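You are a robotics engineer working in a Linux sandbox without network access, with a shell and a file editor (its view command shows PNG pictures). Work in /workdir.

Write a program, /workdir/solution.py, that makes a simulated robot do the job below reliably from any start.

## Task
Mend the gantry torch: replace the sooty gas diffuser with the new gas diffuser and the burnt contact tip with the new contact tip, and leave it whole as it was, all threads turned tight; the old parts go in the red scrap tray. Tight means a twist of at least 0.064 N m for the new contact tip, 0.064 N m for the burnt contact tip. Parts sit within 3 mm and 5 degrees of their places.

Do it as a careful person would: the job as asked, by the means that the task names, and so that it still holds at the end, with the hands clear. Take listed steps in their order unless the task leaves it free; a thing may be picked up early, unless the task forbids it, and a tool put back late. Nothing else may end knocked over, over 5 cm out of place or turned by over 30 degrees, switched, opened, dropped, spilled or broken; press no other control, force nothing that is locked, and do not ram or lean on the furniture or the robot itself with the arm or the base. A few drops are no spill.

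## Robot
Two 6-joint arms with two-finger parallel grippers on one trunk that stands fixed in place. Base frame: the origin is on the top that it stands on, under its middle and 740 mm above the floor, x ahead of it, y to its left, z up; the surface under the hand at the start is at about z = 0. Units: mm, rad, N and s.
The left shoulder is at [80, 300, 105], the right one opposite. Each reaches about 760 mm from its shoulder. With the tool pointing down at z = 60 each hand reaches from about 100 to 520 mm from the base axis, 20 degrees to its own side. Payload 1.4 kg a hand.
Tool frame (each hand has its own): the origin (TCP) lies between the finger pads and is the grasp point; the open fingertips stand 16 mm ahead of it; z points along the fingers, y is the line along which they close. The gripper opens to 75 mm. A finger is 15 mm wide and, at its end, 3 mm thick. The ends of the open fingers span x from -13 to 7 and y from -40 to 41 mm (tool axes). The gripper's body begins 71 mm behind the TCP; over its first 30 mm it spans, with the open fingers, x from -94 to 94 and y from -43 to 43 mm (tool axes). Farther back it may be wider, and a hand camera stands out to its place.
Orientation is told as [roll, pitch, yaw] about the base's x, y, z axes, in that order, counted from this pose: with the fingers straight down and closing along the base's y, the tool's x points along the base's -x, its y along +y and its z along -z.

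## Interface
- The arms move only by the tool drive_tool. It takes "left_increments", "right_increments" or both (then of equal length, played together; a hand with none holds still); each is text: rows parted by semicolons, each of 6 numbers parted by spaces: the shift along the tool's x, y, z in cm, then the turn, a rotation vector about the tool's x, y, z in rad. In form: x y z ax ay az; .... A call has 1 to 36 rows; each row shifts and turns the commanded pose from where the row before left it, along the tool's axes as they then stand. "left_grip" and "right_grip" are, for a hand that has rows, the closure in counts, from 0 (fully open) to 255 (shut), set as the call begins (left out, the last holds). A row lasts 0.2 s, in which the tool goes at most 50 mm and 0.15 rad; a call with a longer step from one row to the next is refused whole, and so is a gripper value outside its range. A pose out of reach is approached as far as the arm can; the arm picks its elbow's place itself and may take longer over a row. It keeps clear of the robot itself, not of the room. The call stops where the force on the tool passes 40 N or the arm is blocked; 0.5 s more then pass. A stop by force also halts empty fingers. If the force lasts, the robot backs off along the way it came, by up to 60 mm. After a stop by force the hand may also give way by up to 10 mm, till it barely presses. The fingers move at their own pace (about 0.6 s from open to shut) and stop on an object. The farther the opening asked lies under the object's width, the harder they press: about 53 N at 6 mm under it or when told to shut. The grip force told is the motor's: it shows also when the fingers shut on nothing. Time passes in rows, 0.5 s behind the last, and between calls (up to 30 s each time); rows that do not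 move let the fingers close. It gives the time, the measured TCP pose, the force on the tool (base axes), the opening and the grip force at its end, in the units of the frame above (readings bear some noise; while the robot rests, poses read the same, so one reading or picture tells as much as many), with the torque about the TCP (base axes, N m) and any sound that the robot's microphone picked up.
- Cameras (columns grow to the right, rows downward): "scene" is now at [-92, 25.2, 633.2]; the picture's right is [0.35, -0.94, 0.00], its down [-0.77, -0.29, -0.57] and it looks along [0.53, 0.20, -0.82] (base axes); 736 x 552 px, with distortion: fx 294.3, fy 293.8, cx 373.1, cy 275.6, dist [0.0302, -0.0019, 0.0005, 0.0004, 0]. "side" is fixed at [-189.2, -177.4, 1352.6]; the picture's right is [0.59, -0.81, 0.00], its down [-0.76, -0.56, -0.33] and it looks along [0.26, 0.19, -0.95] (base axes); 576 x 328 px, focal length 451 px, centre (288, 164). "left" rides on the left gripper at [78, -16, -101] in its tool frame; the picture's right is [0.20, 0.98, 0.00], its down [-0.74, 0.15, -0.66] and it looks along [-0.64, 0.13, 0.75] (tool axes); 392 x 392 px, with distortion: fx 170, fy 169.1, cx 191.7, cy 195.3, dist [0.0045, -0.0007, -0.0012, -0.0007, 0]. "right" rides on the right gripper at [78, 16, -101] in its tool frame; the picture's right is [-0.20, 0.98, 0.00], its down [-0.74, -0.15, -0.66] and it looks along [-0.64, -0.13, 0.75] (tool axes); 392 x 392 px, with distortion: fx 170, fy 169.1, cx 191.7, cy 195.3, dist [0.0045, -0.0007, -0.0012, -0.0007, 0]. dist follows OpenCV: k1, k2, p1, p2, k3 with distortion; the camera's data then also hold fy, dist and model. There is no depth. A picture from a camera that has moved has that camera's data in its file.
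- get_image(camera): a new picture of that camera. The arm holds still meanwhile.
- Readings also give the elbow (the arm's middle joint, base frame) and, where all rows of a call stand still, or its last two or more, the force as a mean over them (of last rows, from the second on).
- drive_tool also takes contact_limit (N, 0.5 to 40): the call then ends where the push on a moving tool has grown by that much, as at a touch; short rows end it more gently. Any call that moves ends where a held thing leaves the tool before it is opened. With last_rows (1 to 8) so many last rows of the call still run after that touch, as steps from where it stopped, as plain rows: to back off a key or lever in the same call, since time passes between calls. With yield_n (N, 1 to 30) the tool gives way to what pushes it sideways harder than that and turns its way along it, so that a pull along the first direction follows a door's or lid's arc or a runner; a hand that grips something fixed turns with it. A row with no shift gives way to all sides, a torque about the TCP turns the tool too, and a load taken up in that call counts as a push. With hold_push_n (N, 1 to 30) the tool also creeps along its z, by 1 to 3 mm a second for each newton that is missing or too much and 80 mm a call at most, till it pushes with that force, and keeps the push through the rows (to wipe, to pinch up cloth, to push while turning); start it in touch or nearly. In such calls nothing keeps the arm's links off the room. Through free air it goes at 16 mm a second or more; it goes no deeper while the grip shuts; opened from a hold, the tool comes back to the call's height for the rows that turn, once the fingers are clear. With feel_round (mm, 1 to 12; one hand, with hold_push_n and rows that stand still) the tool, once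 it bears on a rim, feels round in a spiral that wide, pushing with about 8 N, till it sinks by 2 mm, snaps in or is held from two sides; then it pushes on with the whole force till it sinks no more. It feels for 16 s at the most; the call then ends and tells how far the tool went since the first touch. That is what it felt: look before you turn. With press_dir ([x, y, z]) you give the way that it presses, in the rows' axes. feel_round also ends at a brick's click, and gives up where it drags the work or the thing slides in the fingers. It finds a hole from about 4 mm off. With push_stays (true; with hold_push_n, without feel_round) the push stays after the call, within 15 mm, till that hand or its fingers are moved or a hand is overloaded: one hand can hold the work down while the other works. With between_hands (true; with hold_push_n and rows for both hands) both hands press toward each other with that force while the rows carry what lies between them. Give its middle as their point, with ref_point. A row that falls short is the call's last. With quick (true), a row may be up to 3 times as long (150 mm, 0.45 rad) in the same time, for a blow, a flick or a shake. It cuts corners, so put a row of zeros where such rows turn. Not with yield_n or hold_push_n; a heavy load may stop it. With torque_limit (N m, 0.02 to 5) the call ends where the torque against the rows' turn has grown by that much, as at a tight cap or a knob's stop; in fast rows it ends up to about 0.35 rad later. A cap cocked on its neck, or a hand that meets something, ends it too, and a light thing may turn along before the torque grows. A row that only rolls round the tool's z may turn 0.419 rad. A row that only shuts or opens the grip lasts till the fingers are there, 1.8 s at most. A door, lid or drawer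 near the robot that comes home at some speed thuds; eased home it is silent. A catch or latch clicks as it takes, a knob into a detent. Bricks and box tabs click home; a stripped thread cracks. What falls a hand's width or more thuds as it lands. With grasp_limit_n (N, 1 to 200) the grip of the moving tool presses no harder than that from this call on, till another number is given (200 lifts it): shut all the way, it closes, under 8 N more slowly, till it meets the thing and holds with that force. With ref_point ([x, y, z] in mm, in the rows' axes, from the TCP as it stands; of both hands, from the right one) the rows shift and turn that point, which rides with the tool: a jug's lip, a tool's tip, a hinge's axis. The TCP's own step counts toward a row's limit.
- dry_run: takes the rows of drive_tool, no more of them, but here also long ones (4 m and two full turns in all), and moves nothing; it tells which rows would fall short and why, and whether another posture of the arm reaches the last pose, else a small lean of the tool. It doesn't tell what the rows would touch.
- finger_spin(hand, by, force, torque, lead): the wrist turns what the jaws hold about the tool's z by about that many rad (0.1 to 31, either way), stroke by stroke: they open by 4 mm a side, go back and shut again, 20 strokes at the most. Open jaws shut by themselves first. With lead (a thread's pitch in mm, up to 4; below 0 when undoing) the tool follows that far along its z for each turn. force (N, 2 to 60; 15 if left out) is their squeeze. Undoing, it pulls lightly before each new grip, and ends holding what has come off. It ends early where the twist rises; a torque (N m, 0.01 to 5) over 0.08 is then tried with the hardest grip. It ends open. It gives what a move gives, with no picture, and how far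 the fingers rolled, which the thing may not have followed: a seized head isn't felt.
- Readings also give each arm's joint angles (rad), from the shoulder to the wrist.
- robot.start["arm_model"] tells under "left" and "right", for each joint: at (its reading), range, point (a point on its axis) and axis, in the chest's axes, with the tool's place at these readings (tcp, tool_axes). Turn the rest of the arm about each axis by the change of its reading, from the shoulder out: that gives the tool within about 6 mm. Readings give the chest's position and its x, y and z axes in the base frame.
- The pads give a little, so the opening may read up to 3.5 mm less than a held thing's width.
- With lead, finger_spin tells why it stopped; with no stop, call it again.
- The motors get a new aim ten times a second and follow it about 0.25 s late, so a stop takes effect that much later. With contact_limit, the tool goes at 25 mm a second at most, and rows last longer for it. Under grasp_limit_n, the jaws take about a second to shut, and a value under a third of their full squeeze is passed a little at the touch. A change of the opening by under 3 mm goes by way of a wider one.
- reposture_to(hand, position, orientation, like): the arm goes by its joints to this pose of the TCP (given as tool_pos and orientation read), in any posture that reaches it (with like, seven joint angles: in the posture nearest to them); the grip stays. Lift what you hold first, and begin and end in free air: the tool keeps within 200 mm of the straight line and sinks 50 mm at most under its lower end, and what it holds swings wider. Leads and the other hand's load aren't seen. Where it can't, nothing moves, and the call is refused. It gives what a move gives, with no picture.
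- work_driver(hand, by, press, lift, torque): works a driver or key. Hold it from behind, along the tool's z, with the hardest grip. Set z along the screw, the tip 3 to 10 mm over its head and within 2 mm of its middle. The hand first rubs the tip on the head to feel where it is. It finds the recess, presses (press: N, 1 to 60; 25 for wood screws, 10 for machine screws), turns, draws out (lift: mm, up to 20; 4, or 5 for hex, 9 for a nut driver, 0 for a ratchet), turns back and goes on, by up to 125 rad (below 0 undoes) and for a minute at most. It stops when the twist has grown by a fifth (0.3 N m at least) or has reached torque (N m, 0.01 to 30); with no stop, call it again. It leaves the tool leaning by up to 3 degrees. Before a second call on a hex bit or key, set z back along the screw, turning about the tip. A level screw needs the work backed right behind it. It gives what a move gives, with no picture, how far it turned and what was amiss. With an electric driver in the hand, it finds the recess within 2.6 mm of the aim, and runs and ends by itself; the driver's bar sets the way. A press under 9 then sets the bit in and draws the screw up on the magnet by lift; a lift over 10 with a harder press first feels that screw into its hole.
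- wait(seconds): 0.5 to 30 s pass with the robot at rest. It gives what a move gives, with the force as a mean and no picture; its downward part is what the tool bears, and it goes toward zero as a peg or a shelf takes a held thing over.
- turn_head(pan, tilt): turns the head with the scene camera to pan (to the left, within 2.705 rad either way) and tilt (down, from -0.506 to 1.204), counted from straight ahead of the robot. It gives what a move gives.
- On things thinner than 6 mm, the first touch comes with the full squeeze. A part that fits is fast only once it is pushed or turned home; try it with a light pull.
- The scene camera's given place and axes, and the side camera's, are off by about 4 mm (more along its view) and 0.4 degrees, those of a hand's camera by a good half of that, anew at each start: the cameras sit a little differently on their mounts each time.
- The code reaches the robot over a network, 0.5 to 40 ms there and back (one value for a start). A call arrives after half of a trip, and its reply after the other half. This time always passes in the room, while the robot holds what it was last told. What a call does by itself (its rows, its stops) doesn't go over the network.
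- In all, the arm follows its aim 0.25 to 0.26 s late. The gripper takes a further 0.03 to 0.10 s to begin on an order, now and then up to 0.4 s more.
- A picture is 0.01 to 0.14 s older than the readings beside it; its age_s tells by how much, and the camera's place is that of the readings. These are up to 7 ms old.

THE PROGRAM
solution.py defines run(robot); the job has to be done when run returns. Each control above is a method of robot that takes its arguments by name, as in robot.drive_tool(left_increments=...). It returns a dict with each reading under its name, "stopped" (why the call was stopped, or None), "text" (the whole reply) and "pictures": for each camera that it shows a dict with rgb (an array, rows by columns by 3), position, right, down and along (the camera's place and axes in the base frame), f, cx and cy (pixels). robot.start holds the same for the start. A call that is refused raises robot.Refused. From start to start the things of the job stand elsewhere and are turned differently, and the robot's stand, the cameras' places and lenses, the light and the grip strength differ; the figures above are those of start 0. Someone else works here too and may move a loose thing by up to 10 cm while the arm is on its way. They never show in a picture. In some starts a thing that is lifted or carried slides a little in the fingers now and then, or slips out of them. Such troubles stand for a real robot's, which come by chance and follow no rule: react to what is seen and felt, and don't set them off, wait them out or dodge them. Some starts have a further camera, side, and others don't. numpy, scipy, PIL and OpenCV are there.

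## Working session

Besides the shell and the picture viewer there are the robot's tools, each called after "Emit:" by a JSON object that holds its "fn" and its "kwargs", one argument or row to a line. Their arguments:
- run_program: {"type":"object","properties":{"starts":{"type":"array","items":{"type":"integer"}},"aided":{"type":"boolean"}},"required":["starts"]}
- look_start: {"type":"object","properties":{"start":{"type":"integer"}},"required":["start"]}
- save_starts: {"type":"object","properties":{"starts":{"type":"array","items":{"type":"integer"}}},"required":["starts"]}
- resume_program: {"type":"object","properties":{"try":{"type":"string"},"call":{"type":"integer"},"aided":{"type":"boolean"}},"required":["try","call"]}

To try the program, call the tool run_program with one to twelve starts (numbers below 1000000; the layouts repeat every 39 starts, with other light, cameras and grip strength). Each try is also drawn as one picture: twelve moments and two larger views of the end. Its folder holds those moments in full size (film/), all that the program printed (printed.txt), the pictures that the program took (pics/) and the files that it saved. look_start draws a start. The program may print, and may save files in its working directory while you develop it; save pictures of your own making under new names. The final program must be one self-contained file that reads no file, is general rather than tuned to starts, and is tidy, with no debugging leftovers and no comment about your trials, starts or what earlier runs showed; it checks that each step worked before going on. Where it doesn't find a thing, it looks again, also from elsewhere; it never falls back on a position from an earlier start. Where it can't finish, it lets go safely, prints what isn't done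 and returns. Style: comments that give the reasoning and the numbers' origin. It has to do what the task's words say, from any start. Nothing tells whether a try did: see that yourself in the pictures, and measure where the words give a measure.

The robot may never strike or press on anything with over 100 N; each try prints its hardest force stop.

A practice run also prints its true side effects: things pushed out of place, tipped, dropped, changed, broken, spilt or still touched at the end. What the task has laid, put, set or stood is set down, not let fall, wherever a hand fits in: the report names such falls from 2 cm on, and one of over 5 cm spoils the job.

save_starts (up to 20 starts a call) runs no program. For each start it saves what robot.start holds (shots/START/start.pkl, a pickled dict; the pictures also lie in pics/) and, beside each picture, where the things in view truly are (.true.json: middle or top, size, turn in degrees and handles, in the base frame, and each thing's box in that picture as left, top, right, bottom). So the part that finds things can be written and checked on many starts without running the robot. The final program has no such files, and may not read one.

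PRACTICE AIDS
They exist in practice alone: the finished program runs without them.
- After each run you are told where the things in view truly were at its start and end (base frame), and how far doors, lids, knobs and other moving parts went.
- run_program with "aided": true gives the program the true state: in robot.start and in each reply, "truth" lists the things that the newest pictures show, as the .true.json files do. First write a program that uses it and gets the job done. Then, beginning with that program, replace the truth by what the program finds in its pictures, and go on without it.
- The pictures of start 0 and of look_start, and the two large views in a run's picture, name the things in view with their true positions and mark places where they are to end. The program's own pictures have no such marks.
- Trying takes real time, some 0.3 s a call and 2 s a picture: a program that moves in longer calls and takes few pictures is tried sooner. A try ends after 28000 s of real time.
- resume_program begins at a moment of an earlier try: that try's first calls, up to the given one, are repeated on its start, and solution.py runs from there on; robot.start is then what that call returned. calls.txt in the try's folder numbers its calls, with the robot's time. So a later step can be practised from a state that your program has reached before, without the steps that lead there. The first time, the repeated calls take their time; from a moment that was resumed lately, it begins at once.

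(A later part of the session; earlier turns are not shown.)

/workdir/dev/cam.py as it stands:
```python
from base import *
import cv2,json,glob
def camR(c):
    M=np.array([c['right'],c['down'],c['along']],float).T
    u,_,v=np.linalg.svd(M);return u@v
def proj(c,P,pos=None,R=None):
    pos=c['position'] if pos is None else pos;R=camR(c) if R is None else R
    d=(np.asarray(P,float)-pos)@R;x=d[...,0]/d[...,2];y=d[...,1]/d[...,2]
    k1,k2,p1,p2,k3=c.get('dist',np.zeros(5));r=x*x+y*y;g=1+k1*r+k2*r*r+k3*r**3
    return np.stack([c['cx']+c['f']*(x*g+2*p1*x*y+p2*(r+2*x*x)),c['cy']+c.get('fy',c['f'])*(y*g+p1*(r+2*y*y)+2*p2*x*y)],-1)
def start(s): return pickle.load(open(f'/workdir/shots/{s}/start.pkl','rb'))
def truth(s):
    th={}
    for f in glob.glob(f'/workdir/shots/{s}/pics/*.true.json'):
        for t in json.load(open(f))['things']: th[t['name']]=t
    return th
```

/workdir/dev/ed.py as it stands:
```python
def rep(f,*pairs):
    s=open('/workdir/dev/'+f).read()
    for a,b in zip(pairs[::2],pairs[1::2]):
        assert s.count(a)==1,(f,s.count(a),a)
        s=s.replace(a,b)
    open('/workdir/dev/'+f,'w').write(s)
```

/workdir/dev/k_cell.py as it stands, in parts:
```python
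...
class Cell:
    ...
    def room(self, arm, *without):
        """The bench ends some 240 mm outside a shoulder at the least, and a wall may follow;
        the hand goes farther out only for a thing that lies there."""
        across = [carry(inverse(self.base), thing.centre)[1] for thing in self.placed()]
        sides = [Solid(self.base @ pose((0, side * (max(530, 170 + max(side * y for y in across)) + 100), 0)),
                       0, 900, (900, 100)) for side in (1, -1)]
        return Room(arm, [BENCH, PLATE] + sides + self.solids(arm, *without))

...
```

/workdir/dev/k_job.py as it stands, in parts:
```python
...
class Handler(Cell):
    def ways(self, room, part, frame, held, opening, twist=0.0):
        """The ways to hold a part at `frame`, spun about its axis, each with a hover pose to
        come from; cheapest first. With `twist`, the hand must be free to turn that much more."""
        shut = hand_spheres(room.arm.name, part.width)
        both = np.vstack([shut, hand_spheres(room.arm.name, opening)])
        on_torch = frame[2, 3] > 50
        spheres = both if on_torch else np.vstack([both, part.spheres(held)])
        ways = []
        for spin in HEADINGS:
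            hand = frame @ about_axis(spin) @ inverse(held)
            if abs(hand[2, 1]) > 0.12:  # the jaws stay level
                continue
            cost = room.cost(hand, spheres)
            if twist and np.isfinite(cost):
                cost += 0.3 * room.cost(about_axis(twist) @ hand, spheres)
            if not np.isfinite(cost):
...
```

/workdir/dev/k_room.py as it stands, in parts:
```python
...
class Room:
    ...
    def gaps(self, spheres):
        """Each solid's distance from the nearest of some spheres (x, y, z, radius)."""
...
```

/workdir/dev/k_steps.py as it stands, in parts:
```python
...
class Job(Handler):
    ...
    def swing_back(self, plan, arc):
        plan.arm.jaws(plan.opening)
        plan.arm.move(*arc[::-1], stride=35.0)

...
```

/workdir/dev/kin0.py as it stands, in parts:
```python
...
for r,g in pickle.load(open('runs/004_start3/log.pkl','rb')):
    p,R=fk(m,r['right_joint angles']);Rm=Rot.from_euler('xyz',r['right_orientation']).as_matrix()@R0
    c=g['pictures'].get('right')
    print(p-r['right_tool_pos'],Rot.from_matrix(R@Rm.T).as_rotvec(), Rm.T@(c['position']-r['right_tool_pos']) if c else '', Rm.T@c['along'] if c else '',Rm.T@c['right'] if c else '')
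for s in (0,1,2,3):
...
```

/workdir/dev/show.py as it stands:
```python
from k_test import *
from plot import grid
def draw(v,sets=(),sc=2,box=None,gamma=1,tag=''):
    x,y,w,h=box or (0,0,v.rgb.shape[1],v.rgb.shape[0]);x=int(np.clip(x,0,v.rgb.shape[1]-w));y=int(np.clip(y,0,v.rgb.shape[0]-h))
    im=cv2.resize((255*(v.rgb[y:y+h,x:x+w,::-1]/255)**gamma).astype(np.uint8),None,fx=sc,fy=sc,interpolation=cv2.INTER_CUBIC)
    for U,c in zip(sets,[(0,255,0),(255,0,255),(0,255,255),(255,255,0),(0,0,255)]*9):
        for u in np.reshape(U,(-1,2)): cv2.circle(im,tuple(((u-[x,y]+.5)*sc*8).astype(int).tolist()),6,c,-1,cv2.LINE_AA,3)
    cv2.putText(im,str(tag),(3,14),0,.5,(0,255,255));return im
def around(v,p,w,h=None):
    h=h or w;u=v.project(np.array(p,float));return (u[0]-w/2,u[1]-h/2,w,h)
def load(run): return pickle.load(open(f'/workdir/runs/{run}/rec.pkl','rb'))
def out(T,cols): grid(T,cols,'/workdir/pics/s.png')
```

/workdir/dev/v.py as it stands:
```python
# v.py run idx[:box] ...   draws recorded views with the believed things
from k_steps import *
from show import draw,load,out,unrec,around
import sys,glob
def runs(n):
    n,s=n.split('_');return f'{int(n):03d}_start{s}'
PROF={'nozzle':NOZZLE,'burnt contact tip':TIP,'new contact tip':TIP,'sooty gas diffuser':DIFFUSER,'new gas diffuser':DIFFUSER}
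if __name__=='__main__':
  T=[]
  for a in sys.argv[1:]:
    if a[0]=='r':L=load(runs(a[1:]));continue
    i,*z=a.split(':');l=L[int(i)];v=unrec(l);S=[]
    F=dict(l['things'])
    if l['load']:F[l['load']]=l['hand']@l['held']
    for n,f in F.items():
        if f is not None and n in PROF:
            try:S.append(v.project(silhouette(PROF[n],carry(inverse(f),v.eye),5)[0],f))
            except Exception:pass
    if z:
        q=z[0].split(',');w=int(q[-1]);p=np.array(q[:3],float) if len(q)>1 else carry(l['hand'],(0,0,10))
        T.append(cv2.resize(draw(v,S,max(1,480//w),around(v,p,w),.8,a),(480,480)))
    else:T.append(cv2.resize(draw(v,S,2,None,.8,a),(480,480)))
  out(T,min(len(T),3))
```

View /workdir/shots/1/pics/000_scene.png

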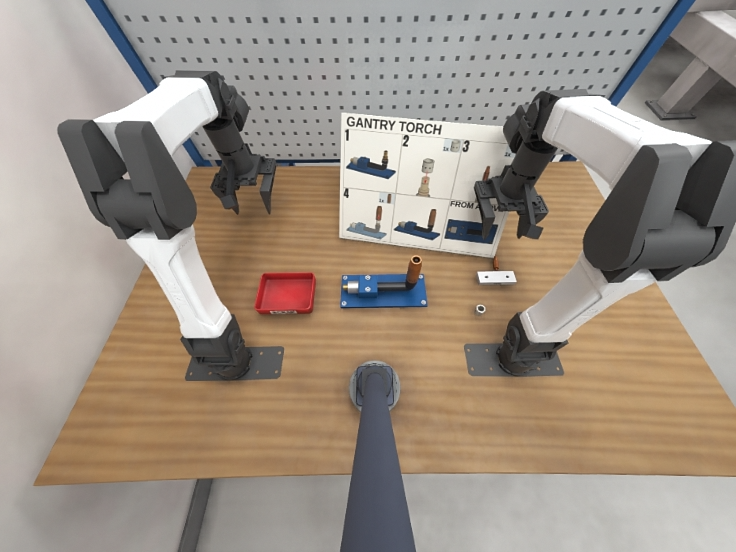

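```bash
cd /workdir/dev; cat > e.py <<'E'
from ed import rep
rep('k_job.py','''        spheres = both if on_torch else np.vstack([both, part.spheres(held)])
''','''        # Where the part already lies, it can't be in the way of anything.
        counts = [not on_torch and (frame is not part.frame or room.gaps(sphere[None]).min() > 0)
                  for sphere in part.spheres(frame)]
        spheres = np.vstack([both, part.spheres(held)[counts]])
''')
E
python3 e.py; OMP_NUM_THREADS=1 python3 t7.py 1 4
```

```text
1 r75/0.28/4 [-105  115] r-14/0.28/7x9 l-59/0.28/12 |r-29/0.28/30 |NONE stage NONE r105/0.28/1x9 |r75/0.28/4 r45/0.42/12 17s
4 r59/0.28/4 [-130  165] r-29/0.28/7x9 r29/0.28/12 |r-75/0.28/12 |NONE stage r-180/-1.30/2 r90/0.28/1x9 |r59/0.28/4 r29/0.42/12 15s
```

Emit:
{"fn": "run_program", "kwargs": {
  "starts": [1,2,4,5,8,11],
  "aided": true
}}

```text
start 1: the program ran to its end; ended at 1124 s after 434 calls; force stops 0; side effects: none; picture: runs/022_start1/film.png
truly, at the start (base frame, mm): new gas diffuser middle [172.0, -250.0, 10.0], turned -123.0 degrees; new contact tip middle [305.0, -321.0, 6.0], turned -100.0 degrees; long copper nozzle middle [230.0, -90.0, 103.0], turned -90.0 degrees; scrap top [220.0, 210.0, 4.0], turned -90.0 degrees; leaflet middle [454.0, -131.0, 133.0], turned -100.0 degrees; red scrap tray middle [220.0, 210.0, 16.0], turned -90.0 degrees
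truly, at the end (base frame, mm): new gas diffuser middle [230.0, -90.0, 89.0], turned 175.0 degrees; new contact tip middle [305.0, -321.0, 6.0], turned -100.0 degrees; long copper nozzle middle [129.0, 27.0, 38.0], turned -90.0 degrees; sooty gas diffuser middle [221.0, 243.0, 14.0], turned -104.0 degrees; burnt contact tip middle [223.0, 178.0, 27.0], turned -105.0 degrees; scrap top [220.0, 210.0, 4.0], turned -90.0 degrees; red scrap tray middle [220.0, 210.0, 16.0], turned -90.0 degrees; leaflet middle [454.0, -131.0, 133.0], turned -100.0 degrees
Trouble in the step 'screw the new contact tip in tight': the new contact tip is no longer there
Trouble in the step 'screw the new contact tip in tight': the new contact tip is no longer there
Trouble in the step 'screw the new contact tip in tight': the new contact tip is not to be found
Trouble in the step 'screw the new contact tip in tight': the new contact tip is not to be found
Trouble in the step 'screw the new contact tip in tight': the new contact tip is not to be found
Trouble in the step 'screw the new contact tip in tight': the new contact tip is not to be found
Not done: screw the new contact tip in tight; put the nozzle back on; take the hands clear
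calls 434 pics 85 time 1124.0 cpu 95

start 2: the program ran to its end; ended at 1061 s after 389 calls; force stops 0; side effects: none; picture: runs/022_start2/film.png
truly, at the start (base frame, mm): new gas diffuser middle [110.0, -150.0, 10.0], turned 92.0 degrees; new contact tip middle [316.0, -35.0, 31.0], turned 5.0 degrees; long copper nozzle middle [280.0, -40.0, 103.0], turned -90.0 degrees; scrap top [270.0, 260.0, 4.0], turned -90.0 degrees; red scrap tray middle [270.0, 260.0, 16.0], turned -90.0 degrees; leaflet middle [491.0, 82.0, 133.0], turned -96.0 degrees
truly, at the end (base frame, mm): new gas diffuser middle [280.0, -40.0, 89.0], turned 135.0 degrees; new contact tip middle [316.0, -35.0, 31.0], turned 5.0 degrees; long copper nozzle middle [166.0, -3.0, 38.0], turned -90.0 degrees; sooty gas diffuser middle [274.0, 234.0, 14.0], turned -29.0 degrees; burnt contact tip middle [274.0, 291.0, 27.0], turned 25.0 degrees; scrap top [270.0, 260.0, 4.0], turned -90.0 degrees; red scrap tray middle [270.0, 260.0, 16.0], turned -90.0 degrees; leaflet middle [491.0, 82.0, 133.0], turned -96.0 degrees
Trouble in the step 'screw the new contact tip in tight': the new contact tip is no longer there
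Trouble in the step 'screw the new contact tip in tight': the new contact tip is no longer there
Trouble in the step 'screw the new contact tip in tight': the new contact tip is no longer there
Trouble in the step 'screw the new contact tip in tight': the new contact tip is no longer there
Trouble in the step 'screw the new contact tip in tight': the new contact tip is not to be found
Trouble in the step 'screw the new contact tip in tight': the new contact tip is no longer there
Not done: screw the new contact tip in tight; put the nozzle back on; take the hands clear
calls 389 pics 71 time 1061.1 cpu 113

start 4: the program ran to its end; ended at 1360 s after 549 calls; force stops 0; side effects: none; picture: runs/022_start4/film.png
truly, at the start (base frame, mm): new gas diffuser middle [200.0, -356.0, 10.0], turned -46.0 degrees; new contact tip middle [169.0, -131.0, 6.0], turned -56.0 degrees; long copper nozzle middle [280.0, -140.0, 103.0], turned -90.0 degrees; scrap top [270.0, 160.0, 4.0], turned -90.0 degrees; red scrap tray middle [270.0, 160.0, 16.0], turned -90.0 degrees; leaflet middle [464.0, -97.0, 133.0], turned -94.0 degrees
truly, at the end (base frame, mm): new gas diffuser middle [280.0, -140.0, 89.0], turned 75.0 degrees; new contact tip middle [280.0, -140.0, 117.0], turned -164.0 degrees; long copper nozzle middle [280.0, -140.0, 105.0], turned -100.0 degrees; sooty gas diffuser middle [269.0, 159.0, 14.0], turned -75.0 degrees; burnt contact tip middle [269.0, 124.0, 27.0], turned 0.0 degrees; scrap top [270.0, 160.0, 4.0], turned -90.0 degrees; red scrap tray middle [270.0, 160.0, 16.0], turned -90.0 degrees; leaflet middle [464.0, -97.0, 133.0], turned -94.0 degrees
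The torch is mended.
calls 549 pics 49 time 1360.3 cpu 54

start 5: the program ran to its end; ended at 736 s after 319 calls; force stops 0; side effects: none; picture: runs/022_start5/film.png
truly, at the start (base frame, mm): new gas diffuser middle [109.0, -81.0, 10.0], turned 78.0 degrees; new contact tip middle [139.0, -212.0, 23.0], turned 144.0 degrees; long copper nozzle middle [180.0, -140.0, 103.0], turned -90.0 degrees; scrap top [170.0, 160.0, 4.0], turned -90.0 degrees; leaflet middle [417.0, -142.0, 133.0], turned -88.0 degrees; red scrap tray middle [170.0, 160.0, 16.0], turned -90.0 degrees
truly, at the end (base frame, mm): new gas diffuser middle [180.0, -140.0, 89.0], turned 47.0 degrees; new contact tip middle [139.0, -212.0, 23.0], turned 144.0 degrees; long copper nozzle middle [251.0, -249.0, 38.0], turned -90.0 degrees; sooty gas diffuser middle [171.0, 191.0, 14.0], turned -125.0 degrees; burnt contact tip middle [171.0, 131.0, 27.0], turned -105.0 degrees; scrap top [170.0, 160.0, 4.0], turned -90.0 degrees; leaflet middle [417.0, -142.0, 133.0], turned -88.0 degrees; red scrap tray middle [170.0, 160.0, 16.0], turned -90.0 degrees
Trouble in the step 'screw the new contact tip in tight': the right arm stopped: out of reach
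Trouble in the step 'screw the new contact tip in tight': the right arm stopped: out of reach
Trouble in the step 'screw the new contact tip in tight': the right arm stopped: out of reach
Trouble in the step 'screw the new contact tip in tight': the right arm stopped: out of reach
Trouble in the step 'screw the new contact tip in tight': the right arm stopped: out of reach
Trouble in the step 'screw the new contact tip in tight': the right arm stopped: out of reach
Trouble in the step 'let go safely': the right arm stopped: out of reach
Trouble in the step 'let go safely': the right arm stopped: out of reach
Trouble in the step 'let go safely': the right arm stopped: out of reach
Trouble in the step 'let go safely': the right arm stopped: out of reach
Trouble in the step 'let go safely': the right arm stopped: out of reach
Trouble in the step 'let go safely': the right arm stopped: out of reach
Not done: screw the new contact tip in tight; put the nozzle back on; take the hands clear
calls 319 pics 30 time 736.0 cpu 35

start 8: the program ran to its end; ended at 1200 s after 493 calls; force stops 0; side effects: none; picture: runs/022_start8/film.png
truly, at the start (base frame, mm): new gas diffuser middle [223.0, -197.0, 10.0], turned 116.0 degrees; new contact tip middle [354.0, -201.0, 6.0], turned 83.0 degrees; long copper nozzle middle [280.0, 10.0, 103.0], turned -90.0 degrees; burnt contact tip middle [280.0, 10.0, 117.0], turned -90.0 degrees; scrap top [270.0, 310.0, 4.0], turned -90.0 degrees; red scrap tray middle [270.0, 310.0, 16.0], turned -90.0 degrees; leaflet middle [497.0, 66.0, 133.0], turned -78.0 degrees
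truly, at the end (base frame, mm): new gas diffuser middle [280.0, 10.0, 89.0], turned 160.0 degrees; new contact tip middle [280.0, 10.0, 117.0], turned 59.0 degrees; long copper nozzle middle [280.0, 10.0, 103.0], turned -90.0 degrees; sooty gas diffuser middle [272.0, 321.0, 14.0], turned -11.0 degrees; burnt contact tip middle [271.0, 357.0, 27.0], turned 31.0 degrees; scrap top [271.0, 316.0, 4.0], turned -90.0 degrees; red scrap tray middle [271.0, 316.0, 16.0], turned -90.0 degrees
Trouble in the step 'screw the new contact tip in tight': the right arm stopped: stopped in row 9 (right hand): the held thing left the tool; the commanded pose is now the measured one
The torch is mended.
calls 493 pics 48 time 1199.9 cpu 49

start 11: the program ran to its end; ended at 1180 s after 459 calls; force stops 0; side effects: none; picture: runs/022_start11/film.png
truly, at the start (base frame, mm): new gas diffuser middle [147.0, 128.0, 10.0], turned 130.0 degrees; new contact tip middle [188.0, 23.0, 31.0], turned 29.0 degrees; long copper nozzle middle [230.0, 60.0, 103.0], turned -90.0 degrees; burnt contact tip middle [230.0, 60.0, 117.0], turned -90.0 degrees; scrap top [220.0, 360.0, 4.0], turned -90.0 degrees; red scrap tray middle [220.0, 360.0, 16.0], turned -90.0 degrees; leaflet middle [432.0, 59.0, 133.0], turned -79.0 degrees
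truly, at the end (base frame, mm): new gas diffuser middle [230.0, 60.0, 89.0], turned 114.0 degrees; new contact tip middle [230.0, 60.0, 117.0], turned 48.0 degrees; long copper nozzle middle [230.0, 59.0, 104.0], turned -90.0 degrees; sooty gas diffuser middle [222.0, 334.0, 14.0], turned 32.0 degrees; burnt contact tip middle [220.0, 391.0, 27.0], turned 72.0 degrees; scrap top [220.0, 360.0, 4.0], turned -90.0 degrees; red scrap tray middle [220.0, 360.0, 16.0], turned -90.0 degrees; leaflet middle [432.0, 59.0, 133.0], turned -79.0 degrees
The torch is mended.
calls 459 pics 45 time 1180.3 cpu 49
```

```bash
cd /workdir/dev; cat > lg <<'E'
#!/bin/bash
# lg run start [from-pattern] [max lines]
f=$(printf "/workdir/runs/%03d_start%s/log.txt" $1 $2)
awk -v p="${3:-prepare}" '$0~p{f=1} f' $f | grep -v "sees scrap\|sees tip rack\|sees burnt.*fit\|sees sooty.*fit\|swing_back.*tw $\|tw \[\]" | sed 's/np.float64//g;s/  */ /g' | cut -c1-170 | head -${4:-60}
E
chmod +x lg; ./lg 22 1 fit_tip 22; echo; ./lg 22 2 prepare 14;  ./lg 22 2 fit_tip 22; echo; ./lg 22 5 fit_tip 22; echo; ./lg 22 8 fit_tip 50
```

```text
 219 575 fit_tip ========
 221 582 sees new contact tip [ 71. -229.8 5.5] lying170 fit0.84 err [-4. 1.2 -0.5]
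 221 582 sees nozzle [-101.1 116.8 38. ] up fit0.95 err [-0.1 -0.2 0. ]
 221 582 survey #27
 224 594 approach new contact tip cost31 op29 arc0 r [ 66.8 -230.2 93.3] h-10 l0.47 o28.9
 225 594 sight_torch #28 False r [ 66.8 -230.2 93.3] h-10 l0.47 o28.9 sd1.6
 225 594 sees new contact tip [ 71.6 -230.3 5.5] lying170 fit0.85 err [-3.4 0.7 -0.5]
 227 597 sight_torch #29 False r [ 67.4 -231.2 46.2] h-10 l0.47 o28.9 sd1.6
 227 597 sees new contact tip NO (true [ 75. -231. 6.])
 227 597 TROUBLE the new contact tip is no longer there
 227 597 recover ========
 231 606 fit_tip ========
 231 606 search new contact tip
 232 606 sees new contact tip NO (true [ 75. -231. 6.])
 232 606 sees nozzle [-101.1 116.8 38. ] up fit0.95 err [-0.1 -0.2 0. ]
 232 606 survey #30
 235 615 sight_torch #31 True r [-47.8 -46.3 176.7] h44 l0.33 o43.0 sd0.3
 235 615 sees new contact tip [ 66. -229.1 5.5] lying0 fit0.83 err [-9. 1.9 -0.5]
 239 634 approach new contact tip cost40 op29 arc0 r [ 56.5 -228.5 93.1] h0 l0.43 o29.1
 240 634 sight_torch #32 False r [ 56.5 -228.5 93.1] h0 l0.43 o29.1 sd1.6
 240 634 sees new contact tip NO (true [ 75. -231. 6.])
 240 634 TROUBLE the new contact tip is no longer there

 0 0 prepare ========
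 8 13 sees new contact tip NO (true [36. 5. 31.])
 8 13 sees new gas diffuser [-168.8 -110.9 10. ] up fit0.95 err [ 1.2 -0.9 0. ]
 8 13 survey #0
 11 22 sight_torch #1 True r [-50.8 -30.8 214.6] h61 l0.33 o74.9 sd0.7
 14 28 sight_torch #2 True r [-67.9 32.9 173.2] h15 l0.31 o74.9 sd0.4
 18 40 sight_torch #3 True r [ -6.9 56.4 147.8] h119 l0.44 o74.9 sd0.5
 23 57 sight_torch #4 True l [-66.2 120. 212.3] h-45 l0.32 o75.0 sd0.5
 26 64 sight_torch #5 True l [ 12.2 104.7 176.5] h-104 l0.45 o75.0 sd0.4
 30 74 sight_torch #6 True l [-53.1 55.8 147.6] h0 l0.31 o75.0 sd0.3
 30 74 search new contact tip
 32 82 sees new contact tip NO (true [36. 5. 31.])
 32 82 sees new gas diffuser [-168.9 -111. 10. ] up fit1.03 err [ 1.1 -1. 0. ]
 32 82 survey #7
 251 640 fit_tip ========
 253 647 sees new contact tip NO (true [36. 5. 31.])
 253 647 sees nozzle [-113.8 37.1 38. ] up fit1.00 err [0.2 0.1 0. ]
 253 647 survey #34
 256 664 approach new contact tip cost12 op29 arc0 l [59.7 32.8 92.2] h49 l0.28 o29.0
 257 664 sight_torch #35 True l [59.9 32.6 93.5] h49 l0.28 o29.0 sd0.2
 257 664 sees new contact tip NO (true [36. 5. 31.])
 257 664 TROUBLE the new contact tip is no longer there
 257 664 recover ========
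 259 673 fit_tip ========
 259 673 search new contact tip
 260 673 sees new contact tip NO (true [36. 5. 31.])
 260 673 sees nozzle [-113.8 37.1 38. ] up fit1.01 err [0.2 0.1 0. ]
 260 673 survey #36
 263 681 sight_torch #37 True r [-47.9 -46.9 178.1] h44 l0.33 o40.4 sd0.3
 263 681 sees new contact tip NO (true [36. 5. 31.])
 266 686 sight_torch #38 True r [ -2. -69.2 176.1] h89 l0.32 o40.4 sd0.3
 266 686 sees new contact tip NO (true [36. 5. 31.])
 270 700 sight_torch #39 True l [-37.8 61.8 174.8] h-60 l0.31 o29.0 sd0.2
 270 700 sees new contact tip NO (true [36. 5. 31.])
 273 705 sight_torch #40 True l [-67.3 18.8 175. ] h-15 l0.32 o29.0 sd0.3
 273 705 sees new contact tip NO (true [36. 5. 31.])

 284 679 fit_tip ========
 286 686 sees new contact tip [-40.4 -71.8 22.5] up fit0.95 err [ 0.6 0.2 -0.5]
 286 686 sees nozzle [ 70.8 -108. 38. ] up fit1.02 err [-0.2 1. 0. ]
 286 686 sees sooty gas diffuser NO (true [ -9. 331. 14.])
 286 686 survey #27
 290 697 approach new contact tip cost48 op29 arc0 r [-44.5 -72.4 97.4] h-44 l0.28 o29.0
 291 697 sight_torch #28 True r [-44.8 -71.4 97.4] h-44 l0.28 o29.0 sd0.3
 291 697 sees new contact tip [-40.1 -73.2 22.5] up fit1.01 err [ 0.9 -1.2 -0.5]
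 293 699 sight_torch #29 True r [-41.1 -70.9 65.8] h-45 l0.28 o29.0 sd0.2
 293 699 sees new contact tip [-40.3 -72.9 22.5] up fit1.01 err [ 0.7 -0.9 -0.5]
 296 704 TROUBLE the right arm stopped: out of reach
 296 704 recover ========
 299 708 TROUBLE the right arm stopped: out of reach
 299 708 recover ========
 301 711 TROUBLE the right arm stopped: out of reach
 301 711 recover ========
 303 714 TROUBLE the right arm stopped: out of reach
 303 714 recover ========
 305 716 TROUBLE the right arm stopped: out of reach
 305 716 recover ========
 307 719 TROUBLE the right arm stopped: out of reach
 307 719 recover ========

 238 593 fit_tip ========
 240 600 sees new contact tip [ 72.9 -211.3 5.5] lying-10 fit0.91 err [-1.1 -0.3 -0.5]
 240 600 sees nozzle [-133.4 -28.6 38. ] up fit0.97 err [-0.4 0.4 0. ]
 240 600 survey #28
 243 607 approach new contact tip cost24 op29 arc0 r [ 75.1 -210. 66. ] h-9 l0.22 o29.2
 244 607 sight_torch #29 False r [ 75.1 -210. 66. ] h-9 l0.22 o29.2 sd2.1
 244 607 sees new contact tip [ 72.2 -213.7 5.5] lying-10 fit0.92 err [-1.8 -2.7 -0.5]
 246 609 sight_torch #30 False r [ 72.1 -213.4 47.8] h-10 l0.22 o29.2 sd2.1
 246 609 sees new contact tip [ 72.6 -213. 5.5] lying-10 fit0.91 err [-1.4 -2. -0.5]
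 256 626 shut_on r [ 73.3 -212.9 20. ] h-9 l0.22 o12.3 F[ 0.1 -0.8 1.9]
 257 628 !! drive_tool [] stopped in row 9 (right hand): the held thing left the tool; the commanded pose is now the measured one
 257 628 TROUBLE the right arm stopped: stopped in row 9 (right hand): the held thing left the tool; the commanded pose is now the measured one
 257 628 recover ========
 261 638 fit_tip ========
 261 638 search new contact tip
 262 638 sees new contact tip [ 75.6 -239. 5.5] lying0 fit0.85 err [-1.4 -1. -0.5]
 262 638 sees nozzle [-133.4 -28.6 38. ] up fit0.97 err [-0.4 0.4 0. ]
 262 638 survey #31
 265 645 approach new contact tip cost22 op29 arc0 r [ 74.9 -238.4 64. ] h0 l0.24 o28.9
 266 645 sight_torch #32 False r [ 74.9 -238.4 64. ] h0 l0.24 o28.9 sd2.2
 266 645 sees new contact tip [ 74.6 -240.7 5.5] lying0 fit0.93 err [-2.4 -2.7 -0.5]
 268 647 sight_torch #33 False r [ 78.9 -240.7 45.9] h0 l0.21 o28.9 sd2.2
 268 647 sees new contact tip [ 75. -240.5 5.5] lying0 fit0.92 err [-2. -2.5 -0.5]
 278 664 shut_on r [ 75.7 -240.9 19.8] h0 l0.22 o11.9 F[0.3 0.7 2.9]
 279 666 lift r [ 82.8 -240.5 61.4] h0 l0.21 o11.9
 283 676 sight_torch #34 False r [ 3.5 -15.3 159.5] h89 l1.35 o11.9 sd2.6 load err [2.7 3. 3.7]
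 283 676 measure_load [-1. -0.4 -0.1 0.1 -0. 0. ] 46 -> err [3.2 2. 3.6]
 283 676 bring r [ 3.5 -15.3 159.5] h89 l1.35 o11.9 goal [ 0. 0. 94.]
 285 678 sight_torch #35 True r [ -0.3 -15. 126.3] h89 l1.35 o11.9 sd0.6 load err [0.2 1.3 1.5]
 295 694 foot_height [ 0.9 1.3 100.4] F[-1.2 -0.9 0. ]
 298 701 holds_fast True rose 0.2 r [ -8.6 -8. 123.4] h45 l1.35 o11.9
 298 701 let_go r [ -8.6 -8. 123.4] h45 l1.35 o11.9 foot [ 1.2 1. 100.1] F[ 2.6 4.2 -3.4]
 305 723 approach new contact tip cost5 op28 arc9 l [-10.2 -5.7 171. ] h14 l0.43 o28.0
 306 723 sight_torch #36 True l [ -9.8 -5.4 170.9] h14 l0.43 o28.0 sd0.3
 321 757 shut_on l [ -4.7 -1. 125.7] h14 l0.45 o10.6 F[ 2.6 -3.3 1.9]
 329 782 shut_on l [ -3.4 -0.1 125.4] h14 l0.43 o10.9 F[ 1.8 -1.8 0.2]
 334 803 shut_on l [ -3.8 -0.3 124.1] h15 l0.42 o10.4 F[ 0.4 -0.9 -0.2]
 338 819 sight_torch #37 True l [ -4.2 -0.5 123.7] h14 l0.42 o27.9 sd0.2
 341 825 shut_on l [ -3.5 0. 123.5] h15 l0.42 o10.6 F[ 0. -1.4 0.3]
 346 846 shut_on l [ -3.8 -0.6 124.3] h15 l0.42 o11.1 F[ 0.1 -0.4 -0.3]
 354 871 shut_on l [ -3.4 -0.1 122.3] h15 l0.42 o10.7 F[ 0.3 -0.3 -0.2]
 360 893 shut_on l [ -4.7 -0.5 122.5] h15 l0.41 o10.8 F[-0.2 -1.2 -0.5]
 364 909 sight_torch #38 True l [ -4.9 -2.2 121.9] h14 l0.42 o27.8 sd0.2
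 367 915 shut_on l [ -3.3 -0.2 121.6] h15 l0.42 o10.5 F[-0.3 -1. -0.3]
 374 940 shut_on l [ -4.5 -0.5 122.2] h14 l0.42 o11.0 F[ 1.3 -2.1 1. ]
 379 960 shut_on l [ -3.9 -0.6 121.4] h15 l0.42 o11.1 F[ 0.2 -1.5 0. ]
 387 977 swing_back l [ 2. 5.1 121. ] h-104 l0.42 o11.1 tw [0.03, 0.03, -0.02, -0.05, -0.02, -0.03, 0.03, 0.0]
 391 991 shut_on l [ -4.2 -0.4 120.9] h15 l0.42 o10.7 F[ 1.2 -2.3 -0.7]
 399 1008 swing_back l [ 1.9 5.2 120.3] h-104 l0.42 o10.7 tw [-0.03, 0.04, 0.03, -0.01, 0.0, 0.01, 0.01, 0.0]
 402 1017 sight_torch #39 True l [ -5.7 -1.9 121.2] h14 l0.42 o27.6 sd0.2
```

```bash
cd /workdir/dev; python3 v.py r22_1 28:75,-231,6,120 29:75,-231,6,160 32:75,-231,6,120 r22_2 35:36,5,31,160 37:36,5,31,120 39:36,5,31,120 r22_8 30:74,-211,6,160 33:77,-238,6,160 34; sed -n 292,302p /workdir/runs/022_start5/calls.txt | cut -c1-400; ./lg 22 5 "" 400 | grep -i "dry" | head
```

```text
292 699.2 s drive_tool
293 699.2 s get_image
294 701.6 s drive_tool
295 703.1 s drive_tool
296 704.0 s drive_tool
297 706.1 s wait
298 707.4 s drive_tool
299 708.2 s drive_tool
300 710.2 s wait
301 711.0 s drive_tool
302 713.0 s wait
```

View /workdir/pics/s.png

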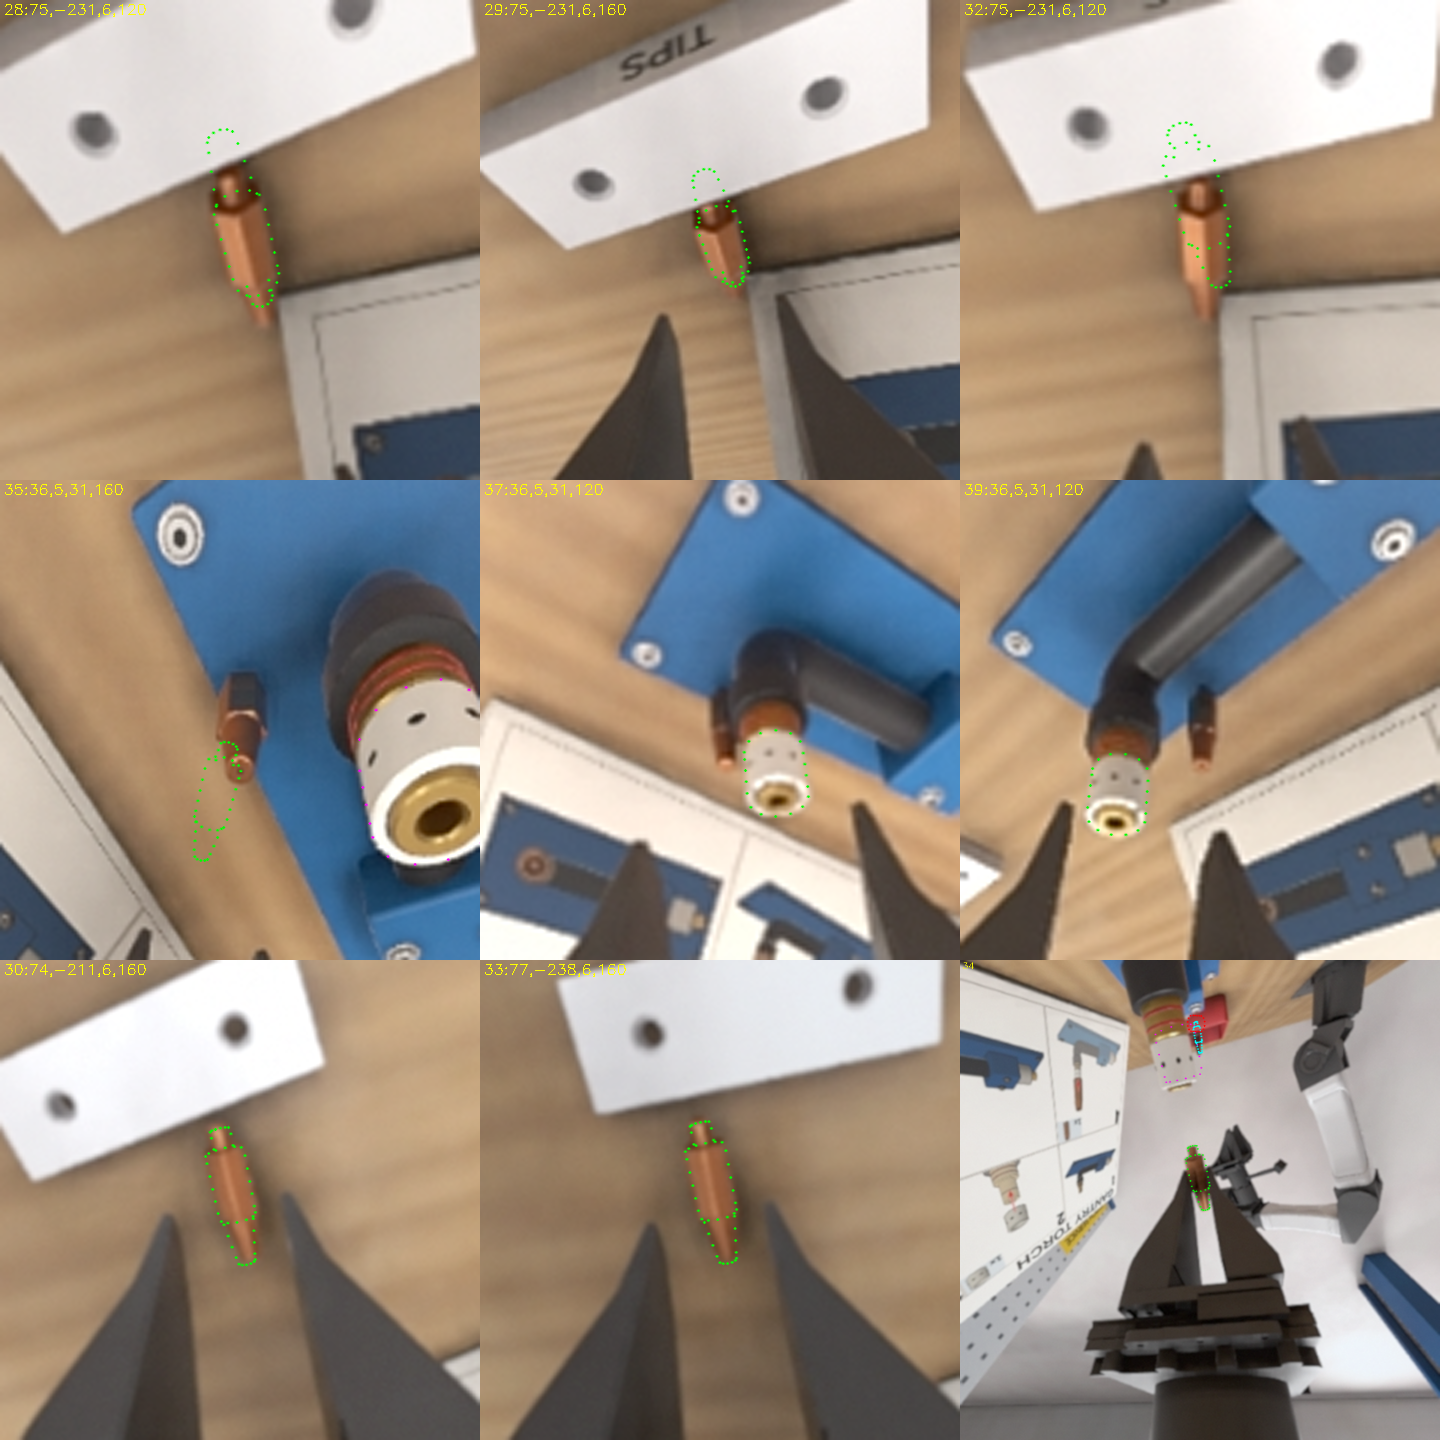

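```bash
cd /workdir; cp solution.py dev/sol_wrap.py; cat > solution.py <<'E'
import sys
sys.path.insert(0,'/workdir/dev')
from k_steps import *
np.set_printoptions(precision=2,suppress=True,linewidth=200)
def run(robot):
    r=robot.start;print([l for l in r['text'].split('\n') if 'left' not in l and 'chest' not in l][:14])
    def R(r):return Rotation.from_euler('xyz',r['right_orientation']).as_matrix()@FINGERS_DOWN
    def row(r,d):return ' '.join('%.3f'%v for v in np.array(d)@R(r)/10)+' 0 0 0'
    for d in (0,0,0),(0,0,10),(0,0,40),(0,0,-10),(10,0,0),(-10,0,0),(0,10,0),(0,-10,0):
        print(d,robot.dry_run(right_increments=row(r,d))['text'][:260].replace('\n',' '))
    for d in (0,0,10),(0,0,20),(0,0,30):
        r=robot.drive_tool(right_increments=row(r,d));print([l for l in r['text'].split('\n') if 'reach' in l],r['right_tool_pos'],r['right_joint angles'])
E
```

```text
(no output)
```

Emit:
{"fn": "resume_program", "kwargs": {
  "try": "022_start5",
  "call": 296
}}

```text
start 5: the program ran to its end; ended at 705 s after 11 calls; force stops 0; side effects: none; picture: runs/023_start5/film.png
truly, at the start (base frame, mm): new gas diffuser middle [109.0, -81.0, 10.0], turned 78.0 degrees; new contact tip middle [139.0, -212.0, 23.0], turned 144.0 degrees; long copper nozzle middle [180.0, -140.0, 103.0], turned -90.0 degrees; scrap top [170.0, 160.0, 4.0], turned -90.0 degrees; leaflet middle [417.0, -142.0, 133.0], turned -88.0 degrees; red scrap tray middle [170.0, 160.0, 16.0], turned -90.0 degrees
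truly, at the end (base frame, mm): new gas diffuser middle [180.0, -140.0, 89.0], turned 48.0 degrees; new contact tip middle [139.0, -212.0, 23.0], turned 144.0 degrees; long copper nozzle middle [250.0, -250.0, 38.0], turned -90.0 degrees; sooty gas diffuser middle [172.0, 188.0, 14.0], turned -120.0 degrees; burnt contact tip middle [171.0, 131.0, 27.0], turned -105.0 degrees; scrap top [170.0, 160.0, 4.0], turned -90.0 degrees; leaflet middle [417.0, -142.0, 133.0], turned -88.0 degrees; red scrap tray middle [170.0, 160.0, 16.0], turned -90.0 degrees
['time: 702.9', 'right_tool_pos: [141.9, -210.3, 28.2]', 'right_orientation: [-0.005, -0.293, -0.768]', 'right_ft_force: [0.8, 0.7, 1.1]', 'right_ft_torque: [-0.01, -0.06, 0.06]', 'right_grip_width: 28.7', 'right_grip_force: 0.1', 'right_joint angles: [0.88, -0.567, 0.0, 2.592, 1.145, 1.862, 1.653]', 'right_elbow: [-17.3, -392.9, 327.4]', "right hand out of reach, approached as far as the arm can: row 2 (row 2: the arm would meet the robot's body; short by 5.0 mm and 0.017 rad)", "right joints allow a turn about the tool's z of: [0.0, -1.396]", 'head pan, tilt: [0.002, 1.0]']
(0, 0, 0) every row is in reach
(0, 0, 10) every row is in reach
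(0, 0, 40) every row is in reach
(0, 0, -10) right hand would fall short: row 1 (row 1: the arm would meet the robot's body; short by 10.0 mm and 0.0 rad; no clear posture reaches the last pose from here; it does with the tool turned by [-0.175, 0.175, -0.07] rad about the base axes)
(10, 0, 0) every row is in reach
(-10, 0, 0) right hand would fall short: row 1 (row 1: the arm would meet the robot's body; short by 10.0 mm and 0.0 rad; no clear posture reaches the last pose from here; it does with the tool turned by [0.0, 0.262, -0.052] rad about the base axes)
(0, 10, 0) every row is in reach
(0, -10, 0) right hand would fall short: row 1 (row 1: the arm would meet the robot's body; short by 8.0 mm and 0.0 rad; no clear posture reaches the last pose from here; it does with the tool turned by [-0.175, 0.175, -0.07] rad about the base axes)
[] [137.5, -216.0, 28.8] [0.878, -0.569, 0.0, 2.592, 1.175, 1.862, 1.651]
[] [140.1, -213.4, 47.6] [0.876, -0.574, 0.0, 2.519, 1.25, 1.864, 1.653]
[] [141.3, -211.4, 78.5] [0.878, -0.583, 0.0, 2.398, 1.368, 1.864, 1.655]
```

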